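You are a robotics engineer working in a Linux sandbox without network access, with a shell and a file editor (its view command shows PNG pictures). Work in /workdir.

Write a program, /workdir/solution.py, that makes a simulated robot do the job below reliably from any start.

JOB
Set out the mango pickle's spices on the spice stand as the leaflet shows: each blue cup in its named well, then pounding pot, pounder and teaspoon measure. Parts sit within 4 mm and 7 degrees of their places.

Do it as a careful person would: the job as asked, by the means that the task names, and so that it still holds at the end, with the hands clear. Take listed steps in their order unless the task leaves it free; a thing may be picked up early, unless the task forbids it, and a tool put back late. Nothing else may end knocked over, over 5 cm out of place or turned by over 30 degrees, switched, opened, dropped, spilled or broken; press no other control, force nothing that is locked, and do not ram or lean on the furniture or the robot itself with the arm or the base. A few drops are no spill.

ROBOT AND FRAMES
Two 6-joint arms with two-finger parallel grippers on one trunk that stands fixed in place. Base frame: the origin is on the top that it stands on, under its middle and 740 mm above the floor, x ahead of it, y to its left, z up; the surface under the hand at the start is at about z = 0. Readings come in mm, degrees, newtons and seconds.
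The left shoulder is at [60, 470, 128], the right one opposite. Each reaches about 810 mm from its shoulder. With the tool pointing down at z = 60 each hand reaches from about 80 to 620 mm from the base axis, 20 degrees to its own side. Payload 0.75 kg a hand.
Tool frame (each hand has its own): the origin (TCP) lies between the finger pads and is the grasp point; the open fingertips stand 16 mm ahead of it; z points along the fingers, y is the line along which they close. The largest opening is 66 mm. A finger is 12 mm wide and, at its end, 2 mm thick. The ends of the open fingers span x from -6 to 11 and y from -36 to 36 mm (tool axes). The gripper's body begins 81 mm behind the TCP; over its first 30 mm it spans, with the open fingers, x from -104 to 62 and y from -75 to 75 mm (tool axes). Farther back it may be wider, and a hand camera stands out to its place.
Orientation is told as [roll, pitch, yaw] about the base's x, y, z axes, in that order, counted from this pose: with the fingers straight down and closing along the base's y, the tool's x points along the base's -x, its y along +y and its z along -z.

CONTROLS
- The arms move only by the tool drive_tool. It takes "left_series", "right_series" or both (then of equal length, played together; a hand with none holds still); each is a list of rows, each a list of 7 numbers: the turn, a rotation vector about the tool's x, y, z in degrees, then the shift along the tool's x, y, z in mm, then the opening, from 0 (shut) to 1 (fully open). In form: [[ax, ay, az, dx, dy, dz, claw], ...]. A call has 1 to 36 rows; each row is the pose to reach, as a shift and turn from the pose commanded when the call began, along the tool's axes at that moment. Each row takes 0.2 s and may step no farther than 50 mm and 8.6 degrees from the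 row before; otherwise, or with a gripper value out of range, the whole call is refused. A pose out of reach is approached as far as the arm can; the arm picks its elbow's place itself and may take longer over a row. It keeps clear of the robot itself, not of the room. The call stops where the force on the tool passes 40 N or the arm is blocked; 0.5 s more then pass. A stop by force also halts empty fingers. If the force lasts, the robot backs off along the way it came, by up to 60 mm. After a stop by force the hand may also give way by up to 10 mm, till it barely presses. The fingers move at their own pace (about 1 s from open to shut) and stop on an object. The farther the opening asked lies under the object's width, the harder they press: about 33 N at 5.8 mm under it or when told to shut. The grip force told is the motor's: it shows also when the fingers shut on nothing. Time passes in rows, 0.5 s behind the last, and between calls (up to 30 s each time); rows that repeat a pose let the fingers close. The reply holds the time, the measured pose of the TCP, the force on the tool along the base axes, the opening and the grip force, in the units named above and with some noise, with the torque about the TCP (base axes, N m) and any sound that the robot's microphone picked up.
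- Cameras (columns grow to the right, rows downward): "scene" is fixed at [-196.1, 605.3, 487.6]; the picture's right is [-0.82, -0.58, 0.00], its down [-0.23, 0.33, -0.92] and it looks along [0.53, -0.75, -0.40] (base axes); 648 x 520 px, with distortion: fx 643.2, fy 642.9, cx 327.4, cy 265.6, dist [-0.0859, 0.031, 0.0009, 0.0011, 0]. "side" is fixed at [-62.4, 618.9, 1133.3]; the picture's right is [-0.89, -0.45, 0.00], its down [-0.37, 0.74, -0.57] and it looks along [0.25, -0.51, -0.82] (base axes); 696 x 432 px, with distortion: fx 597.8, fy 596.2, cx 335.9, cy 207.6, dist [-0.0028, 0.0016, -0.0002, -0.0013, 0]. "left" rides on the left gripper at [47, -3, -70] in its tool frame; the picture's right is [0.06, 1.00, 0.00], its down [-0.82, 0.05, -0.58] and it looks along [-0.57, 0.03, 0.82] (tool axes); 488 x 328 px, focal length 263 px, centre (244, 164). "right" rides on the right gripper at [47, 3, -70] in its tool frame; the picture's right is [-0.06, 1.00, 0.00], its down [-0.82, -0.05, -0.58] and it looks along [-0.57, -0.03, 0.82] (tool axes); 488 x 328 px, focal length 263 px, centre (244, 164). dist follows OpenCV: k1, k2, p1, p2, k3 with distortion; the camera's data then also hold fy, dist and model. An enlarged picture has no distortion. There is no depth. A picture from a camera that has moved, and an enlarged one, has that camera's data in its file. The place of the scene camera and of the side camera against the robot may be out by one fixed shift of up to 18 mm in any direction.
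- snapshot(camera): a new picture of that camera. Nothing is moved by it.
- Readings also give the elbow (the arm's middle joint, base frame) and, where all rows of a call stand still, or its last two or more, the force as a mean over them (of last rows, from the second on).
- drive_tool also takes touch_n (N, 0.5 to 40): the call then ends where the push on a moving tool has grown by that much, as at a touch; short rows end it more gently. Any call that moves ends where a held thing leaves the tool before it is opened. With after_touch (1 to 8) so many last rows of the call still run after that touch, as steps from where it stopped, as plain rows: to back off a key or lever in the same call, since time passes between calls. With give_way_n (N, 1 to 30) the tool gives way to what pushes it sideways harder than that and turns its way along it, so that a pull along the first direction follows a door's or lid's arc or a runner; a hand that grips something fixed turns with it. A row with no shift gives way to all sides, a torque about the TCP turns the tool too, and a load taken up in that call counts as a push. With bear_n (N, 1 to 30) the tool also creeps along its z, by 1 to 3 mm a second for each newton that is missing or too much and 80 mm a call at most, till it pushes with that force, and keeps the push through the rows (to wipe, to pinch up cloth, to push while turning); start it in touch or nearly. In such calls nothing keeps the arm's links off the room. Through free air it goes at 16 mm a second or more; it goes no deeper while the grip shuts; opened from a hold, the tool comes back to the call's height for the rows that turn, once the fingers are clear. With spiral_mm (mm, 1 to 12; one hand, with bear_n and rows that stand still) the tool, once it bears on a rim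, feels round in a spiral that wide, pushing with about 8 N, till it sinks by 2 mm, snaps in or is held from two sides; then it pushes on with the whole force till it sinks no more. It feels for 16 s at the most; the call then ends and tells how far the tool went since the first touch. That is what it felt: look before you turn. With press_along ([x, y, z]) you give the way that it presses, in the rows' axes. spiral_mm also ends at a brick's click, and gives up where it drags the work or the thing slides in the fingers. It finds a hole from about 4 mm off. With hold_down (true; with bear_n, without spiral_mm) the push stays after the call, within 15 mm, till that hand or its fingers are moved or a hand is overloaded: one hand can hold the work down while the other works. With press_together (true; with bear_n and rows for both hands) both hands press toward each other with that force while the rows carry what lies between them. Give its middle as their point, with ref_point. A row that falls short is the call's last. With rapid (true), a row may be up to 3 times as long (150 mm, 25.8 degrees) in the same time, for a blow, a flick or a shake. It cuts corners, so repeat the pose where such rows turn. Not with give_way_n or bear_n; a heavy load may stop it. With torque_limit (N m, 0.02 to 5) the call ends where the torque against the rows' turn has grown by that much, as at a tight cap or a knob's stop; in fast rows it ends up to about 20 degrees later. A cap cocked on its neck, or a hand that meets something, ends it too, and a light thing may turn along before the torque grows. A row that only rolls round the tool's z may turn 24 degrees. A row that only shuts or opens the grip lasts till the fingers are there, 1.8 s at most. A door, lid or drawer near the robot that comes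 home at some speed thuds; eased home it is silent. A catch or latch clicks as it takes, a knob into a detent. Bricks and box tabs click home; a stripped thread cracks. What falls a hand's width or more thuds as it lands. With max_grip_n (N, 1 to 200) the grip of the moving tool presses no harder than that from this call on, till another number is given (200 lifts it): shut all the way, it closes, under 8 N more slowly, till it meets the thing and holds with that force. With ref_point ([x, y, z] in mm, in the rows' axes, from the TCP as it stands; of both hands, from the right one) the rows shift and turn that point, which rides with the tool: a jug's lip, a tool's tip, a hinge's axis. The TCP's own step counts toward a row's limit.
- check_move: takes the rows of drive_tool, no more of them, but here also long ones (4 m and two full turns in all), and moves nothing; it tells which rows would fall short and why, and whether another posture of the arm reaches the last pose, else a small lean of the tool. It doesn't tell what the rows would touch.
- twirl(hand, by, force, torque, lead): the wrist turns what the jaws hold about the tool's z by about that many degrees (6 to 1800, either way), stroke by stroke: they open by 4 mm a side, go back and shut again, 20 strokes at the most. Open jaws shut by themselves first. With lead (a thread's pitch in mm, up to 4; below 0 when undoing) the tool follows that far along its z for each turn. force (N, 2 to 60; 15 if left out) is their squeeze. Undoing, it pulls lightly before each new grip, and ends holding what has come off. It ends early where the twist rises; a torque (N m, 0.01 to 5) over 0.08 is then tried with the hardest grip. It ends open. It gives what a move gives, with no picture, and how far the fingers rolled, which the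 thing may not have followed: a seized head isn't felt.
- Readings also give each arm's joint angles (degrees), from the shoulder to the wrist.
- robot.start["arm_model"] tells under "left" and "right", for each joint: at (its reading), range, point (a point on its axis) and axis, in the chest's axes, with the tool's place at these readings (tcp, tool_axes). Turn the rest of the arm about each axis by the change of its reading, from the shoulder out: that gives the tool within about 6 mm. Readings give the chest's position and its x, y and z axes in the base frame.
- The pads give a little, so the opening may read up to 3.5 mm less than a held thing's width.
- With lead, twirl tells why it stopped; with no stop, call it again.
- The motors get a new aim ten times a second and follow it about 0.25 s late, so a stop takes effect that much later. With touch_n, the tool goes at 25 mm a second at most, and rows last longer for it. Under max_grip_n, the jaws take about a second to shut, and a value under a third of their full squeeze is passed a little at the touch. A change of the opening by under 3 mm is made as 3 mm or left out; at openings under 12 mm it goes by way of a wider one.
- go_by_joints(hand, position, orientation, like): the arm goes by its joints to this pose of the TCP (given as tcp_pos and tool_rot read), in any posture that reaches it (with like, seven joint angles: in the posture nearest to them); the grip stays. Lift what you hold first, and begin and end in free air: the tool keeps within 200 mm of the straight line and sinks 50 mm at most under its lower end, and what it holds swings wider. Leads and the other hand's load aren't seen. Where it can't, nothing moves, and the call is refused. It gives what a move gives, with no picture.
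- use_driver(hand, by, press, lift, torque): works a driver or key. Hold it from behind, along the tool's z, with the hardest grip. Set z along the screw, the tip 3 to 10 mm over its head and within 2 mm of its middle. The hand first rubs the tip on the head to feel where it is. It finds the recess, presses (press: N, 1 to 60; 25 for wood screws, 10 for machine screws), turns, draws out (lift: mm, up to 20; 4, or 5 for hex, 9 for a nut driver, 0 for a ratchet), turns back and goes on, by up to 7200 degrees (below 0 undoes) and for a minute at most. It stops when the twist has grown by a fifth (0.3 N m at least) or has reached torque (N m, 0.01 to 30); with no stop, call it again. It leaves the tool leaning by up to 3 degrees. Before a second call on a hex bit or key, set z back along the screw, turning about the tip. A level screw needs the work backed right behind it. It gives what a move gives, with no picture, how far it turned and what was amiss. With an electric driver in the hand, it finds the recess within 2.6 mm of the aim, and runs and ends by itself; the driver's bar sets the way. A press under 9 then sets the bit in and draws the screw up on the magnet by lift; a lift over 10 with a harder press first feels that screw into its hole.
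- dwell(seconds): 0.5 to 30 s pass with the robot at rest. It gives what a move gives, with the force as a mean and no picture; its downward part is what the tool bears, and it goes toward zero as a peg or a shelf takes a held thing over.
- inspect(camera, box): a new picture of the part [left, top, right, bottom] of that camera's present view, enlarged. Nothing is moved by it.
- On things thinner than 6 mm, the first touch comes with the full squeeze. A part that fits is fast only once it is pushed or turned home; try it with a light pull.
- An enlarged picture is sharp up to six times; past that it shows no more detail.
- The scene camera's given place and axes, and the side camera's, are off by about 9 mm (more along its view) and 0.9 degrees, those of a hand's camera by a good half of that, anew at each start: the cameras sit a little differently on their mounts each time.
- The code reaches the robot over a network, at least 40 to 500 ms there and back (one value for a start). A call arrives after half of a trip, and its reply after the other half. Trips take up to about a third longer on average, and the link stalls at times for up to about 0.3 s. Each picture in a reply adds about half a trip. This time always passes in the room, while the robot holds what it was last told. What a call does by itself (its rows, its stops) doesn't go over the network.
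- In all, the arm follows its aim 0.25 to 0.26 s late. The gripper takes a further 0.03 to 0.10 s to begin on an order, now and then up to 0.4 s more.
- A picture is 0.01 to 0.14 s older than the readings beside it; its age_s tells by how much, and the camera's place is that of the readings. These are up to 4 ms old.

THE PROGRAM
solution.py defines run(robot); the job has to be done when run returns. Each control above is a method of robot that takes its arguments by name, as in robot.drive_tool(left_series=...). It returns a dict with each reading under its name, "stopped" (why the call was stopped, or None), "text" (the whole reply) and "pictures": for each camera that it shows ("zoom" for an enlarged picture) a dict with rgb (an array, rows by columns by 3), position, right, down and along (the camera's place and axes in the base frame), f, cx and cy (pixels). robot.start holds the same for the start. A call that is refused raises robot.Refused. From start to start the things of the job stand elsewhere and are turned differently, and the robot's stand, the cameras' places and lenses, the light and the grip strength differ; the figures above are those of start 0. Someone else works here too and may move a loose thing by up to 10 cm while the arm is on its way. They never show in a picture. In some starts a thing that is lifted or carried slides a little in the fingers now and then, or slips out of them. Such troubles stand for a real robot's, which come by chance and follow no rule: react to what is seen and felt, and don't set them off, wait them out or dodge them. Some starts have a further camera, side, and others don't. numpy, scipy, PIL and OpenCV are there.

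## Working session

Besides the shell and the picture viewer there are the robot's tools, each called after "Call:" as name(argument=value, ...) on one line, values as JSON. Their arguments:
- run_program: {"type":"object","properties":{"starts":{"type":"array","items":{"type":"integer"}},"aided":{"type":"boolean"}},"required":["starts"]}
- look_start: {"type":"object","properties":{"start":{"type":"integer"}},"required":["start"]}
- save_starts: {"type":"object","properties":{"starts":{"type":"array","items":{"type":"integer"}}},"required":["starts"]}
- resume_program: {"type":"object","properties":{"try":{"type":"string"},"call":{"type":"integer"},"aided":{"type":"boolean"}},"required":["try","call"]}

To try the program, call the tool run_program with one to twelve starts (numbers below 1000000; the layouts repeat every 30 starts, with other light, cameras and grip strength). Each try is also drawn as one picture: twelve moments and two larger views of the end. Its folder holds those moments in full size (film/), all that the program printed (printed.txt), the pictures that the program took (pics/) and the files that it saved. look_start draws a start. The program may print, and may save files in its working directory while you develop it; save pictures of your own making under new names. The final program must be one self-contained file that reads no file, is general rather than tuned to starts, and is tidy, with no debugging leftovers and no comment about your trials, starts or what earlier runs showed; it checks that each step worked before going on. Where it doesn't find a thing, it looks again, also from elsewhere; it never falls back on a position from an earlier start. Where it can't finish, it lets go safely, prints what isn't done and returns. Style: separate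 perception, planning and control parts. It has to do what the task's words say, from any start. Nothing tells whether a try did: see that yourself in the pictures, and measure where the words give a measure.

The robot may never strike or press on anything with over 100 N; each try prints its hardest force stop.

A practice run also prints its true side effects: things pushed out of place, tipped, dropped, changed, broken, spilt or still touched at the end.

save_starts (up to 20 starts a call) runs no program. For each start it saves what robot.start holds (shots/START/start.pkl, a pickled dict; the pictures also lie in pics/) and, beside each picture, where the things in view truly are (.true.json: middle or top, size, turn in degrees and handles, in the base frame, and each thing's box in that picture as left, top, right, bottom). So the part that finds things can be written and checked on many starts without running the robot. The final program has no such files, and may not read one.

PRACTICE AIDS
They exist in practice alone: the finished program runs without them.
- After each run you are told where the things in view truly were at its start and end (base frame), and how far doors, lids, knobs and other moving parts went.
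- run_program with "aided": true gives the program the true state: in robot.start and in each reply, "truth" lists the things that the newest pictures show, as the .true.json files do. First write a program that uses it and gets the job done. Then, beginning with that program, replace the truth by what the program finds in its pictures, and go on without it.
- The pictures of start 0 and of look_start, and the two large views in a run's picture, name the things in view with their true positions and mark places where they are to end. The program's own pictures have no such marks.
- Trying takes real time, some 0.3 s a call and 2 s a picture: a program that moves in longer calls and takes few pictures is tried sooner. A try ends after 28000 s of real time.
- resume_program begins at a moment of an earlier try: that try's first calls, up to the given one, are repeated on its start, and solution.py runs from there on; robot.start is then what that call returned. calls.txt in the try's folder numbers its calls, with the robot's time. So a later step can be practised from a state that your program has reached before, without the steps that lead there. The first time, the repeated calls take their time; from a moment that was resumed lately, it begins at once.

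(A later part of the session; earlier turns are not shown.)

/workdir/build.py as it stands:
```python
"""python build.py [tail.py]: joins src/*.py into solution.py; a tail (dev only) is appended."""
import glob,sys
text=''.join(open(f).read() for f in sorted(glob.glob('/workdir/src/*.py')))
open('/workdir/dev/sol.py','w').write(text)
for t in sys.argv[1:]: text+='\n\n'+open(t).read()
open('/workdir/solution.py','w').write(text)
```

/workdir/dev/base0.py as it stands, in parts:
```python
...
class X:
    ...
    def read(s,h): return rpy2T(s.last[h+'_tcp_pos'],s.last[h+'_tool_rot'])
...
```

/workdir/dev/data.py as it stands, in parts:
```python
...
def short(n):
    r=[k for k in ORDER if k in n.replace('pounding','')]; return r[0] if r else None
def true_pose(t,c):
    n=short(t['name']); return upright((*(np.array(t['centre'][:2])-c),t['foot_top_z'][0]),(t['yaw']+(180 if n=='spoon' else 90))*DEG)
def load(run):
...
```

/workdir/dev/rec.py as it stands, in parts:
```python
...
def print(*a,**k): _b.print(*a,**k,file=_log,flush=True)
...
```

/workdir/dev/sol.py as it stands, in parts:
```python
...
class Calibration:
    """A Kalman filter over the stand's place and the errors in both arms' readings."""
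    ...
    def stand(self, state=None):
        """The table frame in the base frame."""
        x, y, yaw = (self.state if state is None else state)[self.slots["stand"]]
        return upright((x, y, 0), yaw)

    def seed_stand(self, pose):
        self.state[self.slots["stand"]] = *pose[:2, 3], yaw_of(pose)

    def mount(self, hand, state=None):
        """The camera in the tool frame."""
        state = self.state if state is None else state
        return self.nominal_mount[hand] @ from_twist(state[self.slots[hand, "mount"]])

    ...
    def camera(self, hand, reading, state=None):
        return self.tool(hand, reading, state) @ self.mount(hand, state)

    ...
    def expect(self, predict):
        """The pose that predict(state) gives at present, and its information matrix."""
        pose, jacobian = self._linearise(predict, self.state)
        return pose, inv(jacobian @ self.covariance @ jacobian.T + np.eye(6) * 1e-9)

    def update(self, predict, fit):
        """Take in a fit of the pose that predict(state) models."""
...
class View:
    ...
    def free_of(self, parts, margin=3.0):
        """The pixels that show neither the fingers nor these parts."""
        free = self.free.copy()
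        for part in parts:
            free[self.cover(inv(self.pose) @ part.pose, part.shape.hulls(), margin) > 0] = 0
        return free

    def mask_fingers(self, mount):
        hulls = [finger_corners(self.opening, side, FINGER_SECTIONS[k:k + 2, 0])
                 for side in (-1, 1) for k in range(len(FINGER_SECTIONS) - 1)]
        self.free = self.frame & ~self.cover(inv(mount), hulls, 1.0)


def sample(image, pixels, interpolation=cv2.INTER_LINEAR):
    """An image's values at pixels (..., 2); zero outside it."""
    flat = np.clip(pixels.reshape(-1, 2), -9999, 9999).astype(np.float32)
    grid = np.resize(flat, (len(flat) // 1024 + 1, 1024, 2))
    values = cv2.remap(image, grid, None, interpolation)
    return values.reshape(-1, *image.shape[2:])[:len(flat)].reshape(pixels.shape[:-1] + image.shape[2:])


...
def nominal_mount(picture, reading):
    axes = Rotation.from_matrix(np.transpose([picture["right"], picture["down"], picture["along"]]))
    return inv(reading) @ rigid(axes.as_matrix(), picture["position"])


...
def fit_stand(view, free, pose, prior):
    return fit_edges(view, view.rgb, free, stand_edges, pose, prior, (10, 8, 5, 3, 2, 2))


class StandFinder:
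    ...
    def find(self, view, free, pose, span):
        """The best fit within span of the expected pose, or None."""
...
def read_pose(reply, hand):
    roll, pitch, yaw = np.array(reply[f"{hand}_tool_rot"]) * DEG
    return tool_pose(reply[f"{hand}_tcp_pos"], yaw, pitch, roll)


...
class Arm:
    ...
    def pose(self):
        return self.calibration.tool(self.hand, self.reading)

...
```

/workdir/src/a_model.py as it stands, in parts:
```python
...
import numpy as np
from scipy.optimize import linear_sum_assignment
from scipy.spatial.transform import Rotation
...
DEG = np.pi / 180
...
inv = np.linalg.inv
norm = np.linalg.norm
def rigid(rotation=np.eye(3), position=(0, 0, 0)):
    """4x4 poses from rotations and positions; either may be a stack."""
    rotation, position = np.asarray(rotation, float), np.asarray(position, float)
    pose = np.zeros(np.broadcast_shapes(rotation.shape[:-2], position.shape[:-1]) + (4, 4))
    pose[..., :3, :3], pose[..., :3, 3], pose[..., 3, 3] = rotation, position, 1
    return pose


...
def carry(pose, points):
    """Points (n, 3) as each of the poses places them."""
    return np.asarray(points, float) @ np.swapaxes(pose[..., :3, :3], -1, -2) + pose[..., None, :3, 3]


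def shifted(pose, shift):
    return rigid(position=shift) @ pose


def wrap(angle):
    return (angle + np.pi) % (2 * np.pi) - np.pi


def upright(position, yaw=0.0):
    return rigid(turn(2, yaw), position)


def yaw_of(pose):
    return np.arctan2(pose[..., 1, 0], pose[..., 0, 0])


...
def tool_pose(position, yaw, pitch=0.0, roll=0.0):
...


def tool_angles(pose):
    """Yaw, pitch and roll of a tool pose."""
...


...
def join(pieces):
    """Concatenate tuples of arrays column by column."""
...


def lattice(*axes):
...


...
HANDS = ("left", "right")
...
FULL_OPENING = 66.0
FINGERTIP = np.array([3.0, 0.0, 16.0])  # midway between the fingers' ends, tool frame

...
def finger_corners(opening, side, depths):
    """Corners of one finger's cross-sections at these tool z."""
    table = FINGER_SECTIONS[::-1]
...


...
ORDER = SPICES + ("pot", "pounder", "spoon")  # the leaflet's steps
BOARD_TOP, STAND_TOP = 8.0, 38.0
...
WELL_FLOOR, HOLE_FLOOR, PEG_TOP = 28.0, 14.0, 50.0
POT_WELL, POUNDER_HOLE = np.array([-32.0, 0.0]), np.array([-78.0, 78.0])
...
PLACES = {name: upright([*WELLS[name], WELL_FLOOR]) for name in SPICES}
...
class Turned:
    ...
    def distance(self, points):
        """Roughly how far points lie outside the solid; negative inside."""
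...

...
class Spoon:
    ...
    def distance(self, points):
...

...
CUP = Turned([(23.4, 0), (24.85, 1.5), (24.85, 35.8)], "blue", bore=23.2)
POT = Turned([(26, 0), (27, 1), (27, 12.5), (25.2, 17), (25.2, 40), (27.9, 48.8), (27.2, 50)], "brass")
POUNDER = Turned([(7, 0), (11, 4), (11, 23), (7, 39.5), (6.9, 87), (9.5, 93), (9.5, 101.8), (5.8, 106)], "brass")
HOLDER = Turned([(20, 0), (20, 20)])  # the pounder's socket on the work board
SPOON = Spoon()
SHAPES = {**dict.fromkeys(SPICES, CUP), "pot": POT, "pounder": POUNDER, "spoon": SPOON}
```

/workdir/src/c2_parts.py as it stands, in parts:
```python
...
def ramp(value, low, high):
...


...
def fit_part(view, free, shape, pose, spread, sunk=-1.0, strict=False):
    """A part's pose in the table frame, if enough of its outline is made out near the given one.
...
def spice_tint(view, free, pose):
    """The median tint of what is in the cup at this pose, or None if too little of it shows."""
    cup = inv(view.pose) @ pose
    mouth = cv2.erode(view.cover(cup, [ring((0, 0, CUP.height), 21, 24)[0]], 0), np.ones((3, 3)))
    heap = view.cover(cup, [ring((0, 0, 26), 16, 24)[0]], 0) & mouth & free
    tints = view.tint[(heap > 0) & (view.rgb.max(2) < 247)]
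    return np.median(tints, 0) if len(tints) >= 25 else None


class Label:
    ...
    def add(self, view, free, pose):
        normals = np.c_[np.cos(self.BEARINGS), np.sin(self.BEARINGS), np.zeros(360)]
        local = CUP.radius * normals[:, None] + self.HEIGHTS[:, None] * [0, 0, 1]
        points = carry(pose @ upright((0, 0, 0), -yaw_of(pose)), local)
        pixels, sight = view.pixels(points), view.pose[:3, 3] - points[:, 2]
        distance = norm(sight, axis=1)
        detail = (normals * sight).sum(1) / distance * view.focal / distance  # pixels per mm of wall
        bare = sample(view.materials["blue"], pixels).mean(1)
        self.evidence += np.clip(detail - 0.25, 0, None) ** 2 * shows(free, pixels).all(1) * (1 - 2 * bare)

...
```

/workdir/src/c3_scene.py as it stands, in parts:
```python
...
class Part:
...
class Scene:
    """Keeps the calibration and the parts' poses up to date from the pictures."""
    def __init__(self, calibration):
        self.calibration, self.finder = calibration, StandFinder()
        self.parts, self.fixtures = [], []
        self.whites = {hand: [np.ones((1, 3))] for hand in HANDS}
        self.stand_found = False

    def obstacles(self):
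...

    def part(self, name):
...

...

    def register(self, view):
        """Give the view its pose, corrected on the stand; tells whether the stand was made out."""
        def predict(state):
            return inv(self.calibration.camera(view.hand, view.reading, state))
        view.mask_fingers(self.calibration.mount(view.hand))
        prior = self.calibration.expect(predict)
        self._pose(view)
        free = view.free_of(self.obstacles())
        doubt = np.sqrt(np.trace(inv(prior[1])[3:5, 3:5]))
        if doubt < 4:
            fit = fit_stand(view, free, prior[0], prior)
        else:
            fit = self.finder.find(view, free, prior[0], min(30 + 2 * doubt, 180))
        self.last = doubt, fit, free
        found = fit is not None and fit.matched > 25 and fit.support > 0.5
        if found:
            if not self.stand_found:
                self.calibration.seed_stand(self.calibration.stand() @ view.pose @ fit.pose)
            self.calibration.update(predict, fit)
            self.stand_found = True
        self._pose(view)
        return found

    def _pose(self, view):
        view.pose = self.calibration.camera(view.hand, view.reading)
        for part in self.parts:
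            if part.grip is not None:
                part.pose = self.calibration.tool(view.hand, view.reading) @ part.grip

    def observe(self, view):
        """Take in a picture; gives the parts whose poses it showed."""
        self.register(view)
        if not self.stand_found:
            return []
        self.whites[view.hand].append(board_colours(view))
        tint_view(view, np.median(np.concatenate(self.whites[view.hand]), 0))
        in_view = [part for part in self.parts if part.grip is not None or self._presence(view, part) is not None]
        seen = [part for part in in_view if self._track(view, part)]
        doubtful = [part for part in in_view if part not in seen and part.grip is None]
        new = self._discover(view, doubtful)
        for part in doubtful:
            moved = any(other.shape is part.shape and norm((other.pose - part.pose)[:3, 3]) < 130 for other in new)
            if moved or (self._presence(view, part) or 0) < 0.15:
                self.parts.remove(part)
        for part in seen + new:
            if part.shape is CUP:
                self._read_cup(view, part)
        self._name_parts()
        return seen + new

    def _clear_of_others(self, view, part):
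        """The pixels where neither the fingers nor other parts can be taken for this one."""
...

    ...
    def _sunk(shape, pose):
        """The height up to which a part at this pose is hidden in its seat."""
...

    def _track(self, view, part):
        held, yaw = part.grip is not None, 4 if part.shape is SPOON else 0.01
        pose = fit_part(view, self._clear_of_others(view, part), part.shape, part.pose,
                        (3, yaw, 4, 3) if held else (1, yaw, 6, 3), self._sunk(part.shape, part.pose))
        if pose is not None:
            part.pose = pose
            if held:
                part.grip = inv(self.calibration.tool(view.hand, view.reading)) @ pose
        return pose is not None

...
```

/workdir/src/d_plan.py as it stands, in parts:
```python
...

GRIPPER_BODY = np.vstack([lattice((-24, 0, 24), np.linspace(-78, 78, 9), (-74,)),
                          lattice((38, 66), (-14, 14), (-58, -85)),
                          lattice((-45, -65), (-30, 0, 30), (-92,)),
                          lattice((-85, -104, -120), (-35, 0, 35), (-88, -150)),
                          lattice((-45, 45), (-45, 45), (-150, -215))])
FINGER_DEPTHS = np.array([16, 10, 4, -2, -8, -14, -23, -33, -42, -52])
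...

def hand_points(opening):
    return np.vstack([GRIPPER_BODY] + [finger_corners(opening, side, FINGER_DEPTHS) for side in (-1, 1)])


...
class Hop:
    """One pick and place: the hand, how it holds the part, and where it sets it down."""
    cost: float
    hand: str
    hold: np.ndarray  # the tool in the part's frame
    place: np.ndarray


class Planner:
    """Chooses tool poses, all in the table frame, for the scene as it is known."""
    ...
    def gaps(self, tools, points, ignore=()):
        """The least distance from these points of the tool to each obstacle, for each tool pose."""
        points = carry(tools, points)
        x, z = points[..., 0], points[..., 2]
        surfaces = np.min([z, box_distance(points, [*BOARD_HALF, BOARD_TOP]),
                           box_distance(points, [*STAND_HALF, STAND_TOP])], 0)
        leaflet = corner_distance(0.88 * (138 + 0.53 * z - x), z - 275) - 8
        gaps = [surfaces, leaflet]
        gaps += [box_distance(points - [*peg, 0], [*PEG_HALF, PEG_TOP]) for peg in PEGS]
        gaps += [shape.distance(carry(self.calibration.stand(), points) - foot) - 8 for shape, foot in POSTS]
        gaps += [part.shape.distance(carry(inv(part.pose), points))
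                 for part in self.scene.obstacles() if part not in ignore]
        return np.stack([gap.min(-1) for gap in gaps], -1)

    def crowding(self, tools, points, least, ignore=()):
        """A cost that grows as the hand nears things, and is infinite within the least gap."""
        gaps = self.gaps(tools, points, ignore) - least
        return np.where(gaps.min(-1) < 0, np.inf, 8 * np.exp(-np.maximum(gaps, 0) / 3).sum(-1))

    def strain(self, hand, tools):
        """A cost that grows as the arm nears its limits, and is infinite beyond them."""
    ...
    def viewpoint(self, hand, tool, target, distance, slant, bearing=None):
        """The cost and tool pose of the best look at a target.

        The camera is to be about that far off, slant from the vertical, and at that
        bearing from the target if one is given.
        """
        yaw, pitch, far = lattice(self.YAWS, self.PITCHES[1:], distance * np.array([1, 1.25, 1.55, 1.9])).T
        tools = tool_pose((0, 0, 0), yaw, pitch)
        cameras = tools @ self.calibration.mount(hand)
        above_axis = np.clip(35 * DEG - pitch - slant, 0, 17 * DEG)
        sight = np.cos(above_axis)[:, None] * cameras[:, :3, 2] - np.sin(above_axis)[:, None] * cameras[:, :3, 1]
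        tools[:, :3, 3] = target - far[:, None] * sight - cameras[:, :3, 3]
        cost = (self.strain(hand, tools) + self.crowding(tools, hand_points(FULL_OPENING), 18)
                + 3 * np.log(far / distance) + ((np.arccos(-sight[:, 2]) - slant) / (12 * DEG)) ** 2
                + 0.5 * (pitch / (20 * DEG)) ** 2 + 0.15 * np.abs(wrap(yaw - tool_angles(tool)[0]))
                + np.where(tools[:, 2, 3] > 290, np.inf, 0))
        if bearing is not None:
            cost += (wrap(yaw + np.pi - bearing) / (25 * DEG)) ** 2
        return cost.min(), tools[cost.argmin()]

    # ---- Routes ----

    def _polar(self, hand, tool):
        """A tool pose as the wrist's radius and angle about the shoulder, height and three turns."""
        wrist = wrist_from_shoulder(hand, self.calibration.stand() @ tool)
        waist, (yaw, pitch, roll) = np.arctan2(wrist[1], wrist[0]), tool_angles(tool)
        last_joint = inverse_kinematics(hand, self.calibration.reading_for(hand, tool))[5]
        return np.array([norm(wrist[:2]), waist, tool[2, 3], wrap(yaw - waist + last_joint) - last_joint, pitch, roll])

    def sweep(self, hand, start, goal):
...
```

```bash
cd /workdir && python - <<'E'
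s=open('src/c2_parts.py').read()
s=s.replace('''        bare = sample(view.materials["blue"], pixels).mean(1)
''','''        bare, level = sample(view.materials["blue"], pixels).mean(1), sample(view.rgb, pixels)[..., 2].mean(1)
        bare *= ramp(level / (maximum_filter1d(level * bare, 21, mode="wrap") + 1), 0.5, 0.9)  # a label may be dark
''')
s=s.replace('''    tints = view.tint[(heap > 0) & (view.rgb.max(2) < 247)]
    return np.median(tints, 0) if len(tints) >= 25 else None''','''    heap = (heap > 0) & (view.materials["blue"] < 0.3)
    tints = view.tint[heap & (view.rgb.max(2) < 247)]
    return np.median(tints, 0) if len(tints) >= max(60, 0.1 * heap.sum()) else None''')
open('src/c2_parts.py','w').write(s)

s=open('src/a_model.py').read()
s=s.replace("from scipy.optimize","from scipy.ndimage import maximum_filter1d\nfrom scipy.optimize")
s=s.replace('''SHAPES = {''','''
# How each is held: the point between the pads, the width there, and the squeeze in N.
GRASPS = {CUP: ((0, 0, 25.5), 50.0, 18.0), POT: ((0, 0, 42), 55.0, 33.0),
          POUNDER: ((0, 0, 96), 19.0, 33.0), SPOON: ((-15, 0, 11), 12.0, 18.0)}
SHAPES = {''')
s=s.replace('''FINGERTIP = np''','''PAD = np.array([2.0, 0.0, 8.0])  # midway between the pads, where they bite, tool frame
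FINGERTIP = np''')
open('src/a_model.py','w').write(s)

s=open('src/c3_scene.py').read()
s=s.replace('''        self.register(view)
        if not self.stand_found:
            return []
''','''        self.register(view)
        if self._doubt(view) > 12:
            return []
''')
a=s.index('    def register'); b=s.index('    def _pose')
s=s[:a]+'''    def _stand_from(self, view):
        """The stand's pose in this camera's frame, as a function of the calibration's state."""
        return lambda state: inv(self.calibration.camera(view.hand, view.reading, state))

    def _doubt(self, view):
        """How far the point that the camera looks at may be from where it is thought to be."""
        ahead = rigid(position=(0, 0, 150))
        _, information = self.calibration.expect(
            lambda state: self.calibration.camera(view.hand, view.reading, state) @ ahead)
        return np.sqrt(np.trace(inv(information)[3:5, 3:5]))

    def register(self, view):
        """Give the view its pose, corrected on the stand where that is made out."""
        view.mask_fingers(self.calibration.mount(view.hand))
        self._pose(view)
        prior, doubt = self.calibration.expect(self._stand_from(view)), self._doubt(view)
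        free = view.free_of(self.obstacles())
        if doubt < 4 or self.sightings[view.hand] >= 3:
            fit = fit_stand(view, free, prior[0], prior)
        else:
            fit = self.finder.find(view, free, prior[0], min(30 + 2 * doubt, 180))
        self.last = doubt, fit, free
        if fit is not None and fit.matched > 25 and fit.support > 0.5:
            if not any(self.sightings.values()):
                self.calibration.seed_stand(self.calibration.stand() @ view.pose @ fit.pose)
            self.calibration.update(self._stand_from(view), fit)
            self.sightings[view.hand] += 1
            self._pose(view)

'''+s[b:]
s=s.replace("        self.stand_found = False\n","        self.sightings = dict.fromkeys(HANDS, 0)  # how often each camera has made out the stand\n")
s=s.replace('''        pose = fit_part(view, self._clear_of_others(view, part), part.shape, part.pose,
                        (3, yaw, 4, 3) if held else (1, yaw, 6, 3), self._sunk(part.shape, part.pose))
''','''        pose = fit_part(view, self._clear_of_others(view, part), part.shape, part.pose,
                        (3, yaw, 4, 3) if held else (1, yaw, 6, 1.5), self._sunk(part.shape, part.pose))
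''')
open('src/c3_scene.py','w').write(s)

s=open('src/d_plan.py').read()
s=s.replace('''def hand_points(opening):
    return np.vstack([GRIPPER_BODY] + [finger_corners(opening, side, FINGER_DEPTHS) for side in (-1, 1)])
''','''RELAY_SPOTS = np.array([(-76, 36, STAND_TOP), (*POT_WELL, WELL_FLOOR), (0, -230, BOARD_TOP), (0, 220, BOARD_TOP)])
RELAY_COST = 6.0


def finger_points(opening):
    return np.vstack([finger_corners(opening, side, FINGER_DEPTHS) for side in (-1, 1)])


def hand_points(opening):
    return np.vstack([GRIPPER_BODY, finger_points(opening)])


def openings(shape):
    """How wide the fingers are to come down round a part, and to let go of it."""
    return np.minimum(GRASPS[shape][1] + np.array([24, 10]), FULL_OPENING)
''')
s=s.replace('''    place: np.ndarray
''','''    place: np.ndarray  # the part in the table frame
''')
s=s.replace('''    # ---- Routes ----
''','''    # ---- Grasps ----

    def _holds(self, shape):
        yaw, pitch = lattice(self.YAWS[::18 if shape is SPOON else 1], self.PITCHES).T
        return tool_pose(GRASPS[shape][0], yaw, pitch) @ rigid(position=-PAD)

    def _stance(self, hand, part, places, holds, opening):
        """The cost of standing with each hold (columns) round the part at each place (rows)."""
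        tools = (places[:, None] @ holds).reshape(-1, 4, 4)
        _, first, index = np.unique(tools.reshape(-1, 16).round(3) + 0.0, True, True, axis=0)
        tools = tools[first]
        cost = (np.maximum(self.strain(hand, tools), self.strain(hand, shifted(tools, (0, 0, 40))))
                + (np.arccos(np.clip(-tools[:, 2, 2], -1, 1)) / (22 * DEG)) ** 2)
        able = np.isfinite(cost)
        if able.any():
            cost[able] += (self.crowding(tools[able], finger_points(opening), 0.5, [part])
                           + self.crowding(tools[able], GRIPPER_BODY, 10, [part]))
        return cost[index].reshape(len(places), -1)

    def _turns(self, part, spot):
        """The part standing on this spot at every yaw, beginning with its present one."""
        return upright(spot, yaw_of(part.pose) + self.YAWS)

    def _goals(self, part):
        place = PLACES[part.name]
        return place[None] if part.shape in (CUP, SPOON) else self._turns(part, place[:3, 3])

    def _relays(self, part):
        """Clear places where the part may wait for another grasp."""
        spots = [*RELAY_SPOTS[2 if part.shape is SPOON else 0:]] if part.shape is not POUNDER else []
        spots += [PLACES[part.name][:3, 3]] if part.shape is CUP else []
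        places = np.concatenate([self._turns(part, spot) for spot in spots] + [np.zeros((0, 4, 4))])
        for other in self.scene.obstacles():
            if other is not part:
                places = places[other.shape.distance(carry(inv(other.pose) @ places, part.shape.skin)).min(-1) > 8]
        return places

    def _turning(self, part, places):
        return 0.15 * np.abs(wrap(yaw_of(places) - yaw_of(part.pose)))[:, None]

    def hop(self, part):
        """The best next pick and place to bring the part to its place, by way of a relay if need be."""
        holds, goals, (wide, narrow) = self._holds(part.shape), self._goals(part), openings(part.shape)
        pick = {hand: self._stance(hand, part, part.pose[None], holds, wide) for hand in HANDS}
        finish = {hand: self._stance(hand, part, goals, holds, narrow) for hand in HANDS}
        options = [(hand, goals, pick[hand] + finish[hand]) for hand in HANDS]
        relays = self._relays(part)
        if len(relays) and min(costs.min() for _, _, costs in options) > RELAY_COST:
            wait = {hand: self._stance(hand, part, relays, holds, wide) for hand in HANDS}
            onward = np.min([(wait[hand] + finish[hand].min(0)).min(1) for hand in HANDS], 0)[:, None]
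            options += [(hand, relays, pick[hand] + wait[hand] + onward + RELAY_COST) for hand in HANDS]
        hops = []
        for hand, places, costs in options:
            costs = costs + self._turning(part, places)
            place, hold = np.unravel_index(costs.argmin(), costs.shape)
            hops.append(Hop(costs.min(), hand, holds[hold], places[place]))
        return min(hops, key=lambda hop: hop.cost)

    # ---- Routes ----
''')
open('src/d_plan.py','w').write(s)
E
python build.py; cd dev; cat > p2.py <<'E'
from data import *
import json
def layout(s):
    T={}
    for f in glob.glob(f'../shots/{s}/pics/*.true.json')+glob.glob(f'../shots/{s}/*.true.json'):
        d=json.load(open(f)); d=d if isinstance(d,list) else d.get('things',d)
        for t in d: T[t['name']]=t
    c=np.array(T['brass pounder']['centre'][:2])-[40,285]
    return c,{short(n):true_pose(t,c) for n,t in T.items() if short(n)}
if __name__=='__main__':
  st=pickle.load(open('../shots/0/start.pkl','rb')); rng=np.random.default_rng(int(sys.argv[1]) if sys.argv[1:] else 0)
  for s in range(30):
    c,P=layout(s)
    cal=Calibration({h:nominal_mount(st['pictures'][h],read_pose(st,h)) for h in HANDS}); cal.state=rng.normal(size=len(cal.state))*cal.spread; cal.seed_stand(upright((*c,0)))
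    sc=Scene(cal); pl=Planner(cal,sc); sc.parts=[Part(SHAPES[n],p,n) for n,p in P.items()]; sc.fixtures=[Part(HOLDER,P['pounder'])]
    out=[]; t=time.time()
    for n in ORDER:
        p=sc.part(n)
        if p is None: out.append(n+' ??'); continue
        for k in range(4):
            h=pl.hop(p); a=tool_angles(p.pose@h.hold)/DEG
            fin=norm(h.place[:3,3]-PLACES[n][:3,3])<1 and (n in('pot','pounder') or abs(wrap(yaw_of(h.place)-yaw_of(PLACES[n])))<.01)
            out.append(f'{n[:4] if k==0 else ">"}:{h.hand[0]}{h.cost:.0f}/{a[1]:.0f}'+('' if fin else f'@{h.place[0,3]:.0f},{h.place[1,3]:.0f}'))
            p.pose=h.place
            if fin: break
    print(s,c,'%.0fs'%(time.time()-t),' '.join(out))
E
python p2.py
```

```text
0 [330. -67.] 2s turm:r2/10 chil:r2/10 hing:l6/30 must:l7/-10@-76,36 >:r1/0 salt:r6/20 pot:r1/10 poun:l0/0 spoo:linf/-30
1 [330. -67.] 1s turm:r2/-10 chil:r2/10 hing:l6/30 must:l7/10@-76,36 >:r1/0 salt:r5/-20 pot:r0/0 poun:l0/0 spoo:r11/10
2 [280. -17.] 1s turm:r3/20 chil:r3/20 hing:l2/-10 must:l6/-20 salt:l6/30 pot:r3/20 poun:l0/0 spoo:linf/-30
3 [180. -17.] 2s turm:r5/-20 chil:r4/-20 hing:l2/-10 must:l13/10@-76,36 >:r2/10 salt:l6/-20 pot:r0/0 poun:l0/0 spoo:linf/-30
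4 [180. -17.] 2s turm:r7/-20 chil:r6/-30 hing:l10/10 must:l6/-20 salt:l5/-20 pot:r5/30 poun:l0/0 spoo:r9/0
5 [180. -17.] 1s turm:r4/-20 chil:r3/20 hing:l1/0 must:l3/-10 salt:l4/-20 pot:r0/0 poun:l0/0 spoo:linf/-30
6 [330. -67.] 2s turm:r2/10 chil:r3/10 hing:l8/-10@-76,36 >:r1/0 must:l8/10@-76,36 >:r1/0 salt:r6/30 pot:r0/0 poun:l0/0 spoo:linf/-30
7 [180. -17.] 1s turm:r8/30 chil:r5/-30 hing:l1/0 must:l3/-10 salt:l4/20 pot:r0/10 poun:l0/0 spoo:linf/-30
8 [230. -17.] 1s turm:r3/10 chil:r3/20 hing:l8/10 must:l4/-20 salt:l6/-20 pot:r0/0 poun:l0/0 spoo:r8/0
9 [330. -67.] 2s turm:r2/-10 chil:r3/10 hing:l12/10@-76,36 >:r1/0 must:l7/-10@-76,36 >:r1/0 salt:r6/30 pot:r0/0 poun:l0/0 spoo:linf/-30
10 [180. -17.] 1s turm:r6/-20 chil:r2/10 hing:l1/0 must:l3/-10 salt:l3/20 pot:r0/0 poun:l0/0 spoo:linf/-30
11 [180. -17.] 1s turm:r7/20 chil:r3/10 hing:l1/0 must:l3/-10 salt:l5/20 pot:r0/0 poun:l0/0 spoo:linf/-30
12 [180. -17.] 1s turm:r6/20 chil:r2/10 hing:l1/0 must:l3/20 salt:l6/20 pot:r1/10 poun:l0/0 spoo:linf/-30
13 [180. -17.] 1s turm:r4/20 chil:r4/-20 hing:l1/0 must:l5/-10 salt:l5/20 pot:r0/0 poun:l0/0 spoo:linf/-30
14 [330. -67.] 2s turm:r2/10 chil:r2/10 hing:l8/-10@-76,36 >:r1/0 must:l11/10@-76,36 >:r1/0 salt:r6/30 pot:r0/0 poun:l0/0 spoo:linf/-30
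15 [180. -17.] 1s turm:r6/20 chil:r2/10 hing:l4/0 must:l4/10 salt:l4/20 pot:r0/0 poun:l0/0 spoo:linf/-30
16 [180. -17.] 2s turm:r4/-20 chil:r8/20 hing:l4/0 must:l3/-10 salt:l7/-20 pot:r0/10 poun:l0/0 spoo:linf/-30
17 [330. -67.] 2s turm:r2/10 chil:r3/10 hing:l6/-20 must:l7/-10@-76,36 >:r1/0 salt:r6/30 pot:r0/0 poun:l0/0 spoo:r19/-20
18 [180. -17.] 1s turm:r9/-30 chil:r2/-10 hing:l1/0 must:l3/-10 salt:l4/20 pot:r0/10 poun:l0/0 spoo:linf/-30
19 [180. -17.] 1s turm:r5/30 chil:r5/-20 hing:l1/0 must:l4/-10 salt:l5/20 pot:r0/10 poun:l0/0 spoo:linf/-30
20 [180. -17.] 2s turm:r9/30 chil:r6/20 hing:l13/10 must:l3/-10 salt:l5/-20 pot:r0/0 poun:l0/0 spoo:linf/-30
21 [180. -17.] 1s turm:r3/20 chil:r4/-20 hing:l1/0 must:l3/-10 salt:l4/20 pot:r0/0 poun:l0/0 spoo:r17/-20
22 [180. -17.] 1s turm:r9/30 chil:r2/-10 hing:l1/0 must:l5/10 salt:l4/20 pot:r0/10 poun:l0/0 spoo:linf/-30
23 [180. -17.] 2s turm:r3/20 chil:r6/20 hing:l2/0 must:l14/10@-76,36 >:r2/10 salt:l4/20 pot:r0/0 poun:l0/0 spoo:linf/-30
24 [280. -67.] 2s turm:r9/20@-76,36 >:l1/0 chil:r2/10 hing:l4/-20 must:l8/0@-76,36 >:r1/0 salt:r4/-20 pot:r0/10 poun:l0/0 spoo:linf/-30
25 [180. -17.] 2s turm:r3/20 chil:r2/10 hing:l1/0 must:l12/10@-76,36 >:r1/0 salt:r5/-20 pot:r0/0 poun:l0/0 spoo:linf/-30
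26 [180. -17.] 2s turm:r7/30 chil:r11/-30 hing:l1/0 must:l13/10@-76,36 >:r2/10 salt:l3/20 pot:r0/10 poun:l0/0 spoo:linf/-30
27 [330. -67.] 2s turm:r2/10 chil:r2/10 hing:l6/30 must:l8/10@-76,36 >:r1/0 salt:l7/-10@-76,36 >:r1/0 pot:r0/0 poun:l0/0 spoo:r15/10
28 [330. -67.] 2s turm:r2/10 chil:r4/20 hing:l7/30 must:l8/-10@-76,36 >:r1/0 salt:r6/30 pot:r0/0 poun:l0/-10 spoo:linf/-30
29 [180. -17.] 3s turm:r4/20 chil:r13/30@-76,36 >:l2/10 hing:l1/0 must:l13/10@-76,36 >:r2/10 salt:l8/-20 pot:r2/20 poun:l0/0 spoo:linf/-30
```

```bash
cd /workdir && python - <<'E'
s=open('src/d_plan.py').read()
s=s.replace("lattice((-24, 0, 24), np.linspace(-78, 78, 9), (-74,))","lattice(np.linspace(-24, 24, 4), np.linspace(-77, 77, 12), (-74,))")
s=s.replace("lattice((38, 66), (-14, 14), (-58, -85))","lattice((38, 52, 66), (-14, 0, 14), (-58, -85))")
s=s.replace("lattice((-45, -65), (-30, 0, 30), (-92,))","lattice((-38, -53, -68), np.linspace(-30, 30, 5), (-90,))")
s=s.replace("lattice((-85, -104, -120), (-35, 0, 35), (-88, -150))","lattice((-85, -104, -120), np.linspace(-35, 35, 5), (-88, -150))")
s=s.replace("z - 275) - 8","z - 275)")
s=s.replace('''    def crowding(self, tools, points, least, ignore=()):
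        """A cost that grows as the hand nears things, and is infinite within the least gap."""
        gaps = self.gaps(tools, points, ignore) - least
        return np.where(gaps.min(-1) < 0, np.inf, 8 * np.exp(-np.maximum(gaps, 0) / 3).sum(-1))
''','''    def crowding(self, tools, points, least, scale, ignore=()):
        """A cost that grows as the hand nears things, and is infinite within the least gap."""
        gaps = self.gaps(tools, points, ignore) - least
        return np.where(gaps.min(-1) < 0, np.inf, 15 * np.exp(-np.maximum(gaps, 0) / scale).sum(-1))
''')
s=s.replace("hand_points(FULL_OPENING), 18)","hand_points(FULL_OPENING), 18, 3)")
s=s.replace("finger_points(opening), 0.5, [part])","finger_points(opening), 0.5, 2.5, [part])").replace("GRIPPER_BODY, 10, [part])","GRIPPER_BODY, 3, 5, [part])")
s=s.replace("/ (22 * DEG)) ** 2)","/ (18 * DEG)) ** 2)")
s=s.replace("RELAY_COST = 6.0","RELAY_COST = 4.0")
open('src/d_plan.py','w').write(s)
E
python build.py; cd dev; python p2.py 1
```

```text
0 [330. -67.] 3s turm:r3/10 chil:r3/10 hing:l6/-10@-76,36 >:r1/0 must:l6/10@-76,36 >:r1/0 salt:l6/-10@-76,36 >:r1/0 pot:r1/10 poun:l0/0 spoo:r13/0
1 [330. -67.] 3s turm:r2/10 chil:r3/10 hing:l6/-10@-76,36 >:r1/0 must:l6/10@-76,36 >:r1/0 salt:l6/10@-76,36 >:r1/0 pot:r0/0 poun:l0/0 spoo:r16/0
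2 [280. -17.] 4s turm:r4/20 chil:r4/20 hing:l3/-10 must:l5/0@-76,36 >:r1/0 salt:l5/0@-76,36 >:r1/0 pot:r3/20 poun:l0/0 spoo:r13/0
3 [180. -17.] 3s turm:r7/-20 chil:r5/-20 hing:l2/-10 must:l10/0@-32,0 >:r2/0 salt:l7/-20 pot:r0/0 poun:l0/0 spoo:r13/0
4 [180. -17.] 4s turm:r7/10@-76,36 >:l2/0 chil:r6/-20 hing:l4/0 must:l6/10 salt:l6/-20 pot:r6/30 poun:l0/0 spoo:r13/0
5 [180. -17.] 2s turm:r4/-10 chil:r4/20 hing:l1/0 must:l3/-10 salt:l5/-20 pot:r0/0 poun:l0/0 spoo:r13/0
6 [330. -67.] 3s turm:r2/10 chil:r3/10 hing:l6/-10@-76,36 >:r2/0 must:l6/-10@-76,36 >:r1/0 salt:l6/-10@-76,36 >:r1/0 pot:r0/0 poun:l0/0 spoo:r15/0
7 [180. -17.] 2s turm:r10/30 chil:r6/-20 hing:l1/0 must:l3/-10 salt:l5/20 pot:r1/10 poun:l0/0 spoo:r13/0
8 [230. -17.] 3s turm:r3/10 chil:r5/20 hing:l6/0 must:l5/0@-76,36 >:r1/0 salt:l5/0@-76,36 >:r1/0 pot:r0/0 poun:l0/0 spoo:r12/0
9 [330. -67.] 3s turm:r2/10 chil:r3/10 hing:l9/0@-76,36 >:r1/0 must:l6/-10@-76,36 >:r1/0 salt:l6/-10@-76,36 >:r1/0 pot:r0/0 poun:l0/0 spoo:r13/0
10 [180. -17.] 2s turm:r7/10@-76,36 >:l2/0 chil:r3/10 hing:l1/0 must:l3/-10 salt:l5/20 pot:r0/0 poun:l0/0 spoo:r13/0
11 [180. -17.] 2s turm:r8/-20 chil:r3/10 hing:l1/0 must:l4/-10 salt:l6/20 pot:r0/0 poun:l0/0 spoo:r13/0
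12 [180. -17.] 2s turm:r9/20@-76,36 >:l2/10 chil:r2/10 hing:l1/0 must:l3/-10 salt:l6/10 pot:r2/10 poun:l0/0 spoo:r13/0
13 [180. -17.] 2s turm:r5/20 chil:r6/-20 hing:l1/0 must:l4/-10 salt:l4/20 pot:r0/0 poun:l0/0 spoo:r13/0
14 [330. -67.] 3s turm:r2/10 chil:r3/10 hing:l6/10@-76,36 >:r1/0 must:l7/0@-76,36 >:r1/0 salt:l6/-10@-76,36 >:r1/0 pot:r0/0 poun:l0/0 spoo:r13/0
15 [180. -17.] 2s turm:r8/20 chil:r2/10 hing:l4/0 must:l4/10 salt:l5/20 pot:r0/0 poun:l0/0 spoo:r13/0
16 [180. -17.] 3s turm:r5/-20 chil:r8/20 hing:l3/0 must:l3/-10 salt:l7/10@-76,36 >:r2/0 pot:r1/10 poun:l0/0 spoo:r13/0
17 [330. -67.] 2s turm:r3/10 chil:r4/10 hing:l6/-10@-76,36 >:r2/0 must:l6/-10@-76,36 >:r1/0 salt:l6/-10@-76,36 >:r1/0 pot:r0/0 poun:l0/0 spoo:r27/-20
18 [180. -17.] 2s turm:r12/-30 chil:r3/10 hing:l2/0 must:l4/-10 salt:l5/20 pot:r1/10 poun:l0/0 spoo:r13/0
19 [180. -17.] 2s turm:r7/30 chil:r6/-20 hing:l1/0 must:l4/-10 salt:l4/20 pot:r1/0 poun:l0/0 spoo:r13/0
20 [180. -17.] 3s turm:r12/30@-76,36 >:l2/0 chil:r7/20 hing:l5/0 must:l4/-10 salt:l7/10@-76,36 >:r2/0 pot:r0/0 poun:l0/0 spoo:r13/0
21 [180. -17.] 2s turm:r3/10 chil:r5/20 hing:l2/0 must:l4/-10 salt:l5/20 pot:r0/0 poun:l0/0 spoo:r27/-20
22 [180. -17.] 2s turm:r9/20 chil:r2/10 hing:l1/0 must:l5/20 salt:l6/10 pot:r1/0 poun:l0/0 spoo:r13/0
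23 [180. -17.] 2s turm:r3/10 chil:r6/20 hing:l2/0 must:l9/10 salt:l5/20 pot:r0/0 poun:l0/0 spoo:r13/0
24 [280. -67.] 3s turm:r8/20@-76,36 >:l1/0 chil:r2/0 hing:l5/0@-76,36 >:r1/0 must:l6/0@-76,36 >:r1/0 salt:r5/-20 pot:r0/0 poun:l0/0 spoo:r13/0
25 [180. -17.] 3s turm:r5/20 chil:r2/10 hing:l1/0 must:l9/0@-32,0 >:r2/0 salt:l5/10 pot:r0/0 poun:l0/0 spoo:linf/-30
26 [180. -17.] 3s turm:r8/20@-76,36 >:l2/0 chil:r13/30@-76,36 >:l2/10 hing:l1/0 must:l9/0@-32,0 >:r2/0 salt:l4/20 pot:r1/10 poun:l0/0 spoo:r13/0
27 [330. -67.] 3s turm:r2/10 chil:r2/10 hing:l5/0@-76,36 >:r1/0 must:l6/10@-76,36 >:r1/0 salt:l5/0@-76,36 >:r1/0 pot:r0/0 poun:l0/0 spoo:r19/10
28 [330. -67.] 3s turm:r3/10 chil:r5/10 hing:l6/-10@-76,36 >:r2/0 must:l6/10@-76,36 >:r1/0 salt:l6/-10@-76,36 >:r1/0 pot:r0/0 poun:l0/0 spoo:r13/0
29 [180. -17.] 3s turm:r5/20 chil:r13/30@-76,36 >:l2/10 hing:l1/0 must:l10/0@-32,0 >:r2/0 salt:l7/10@-76,36 >:r2/0 pot:r3/20 poun:l0/0 spoo:r13/0
```

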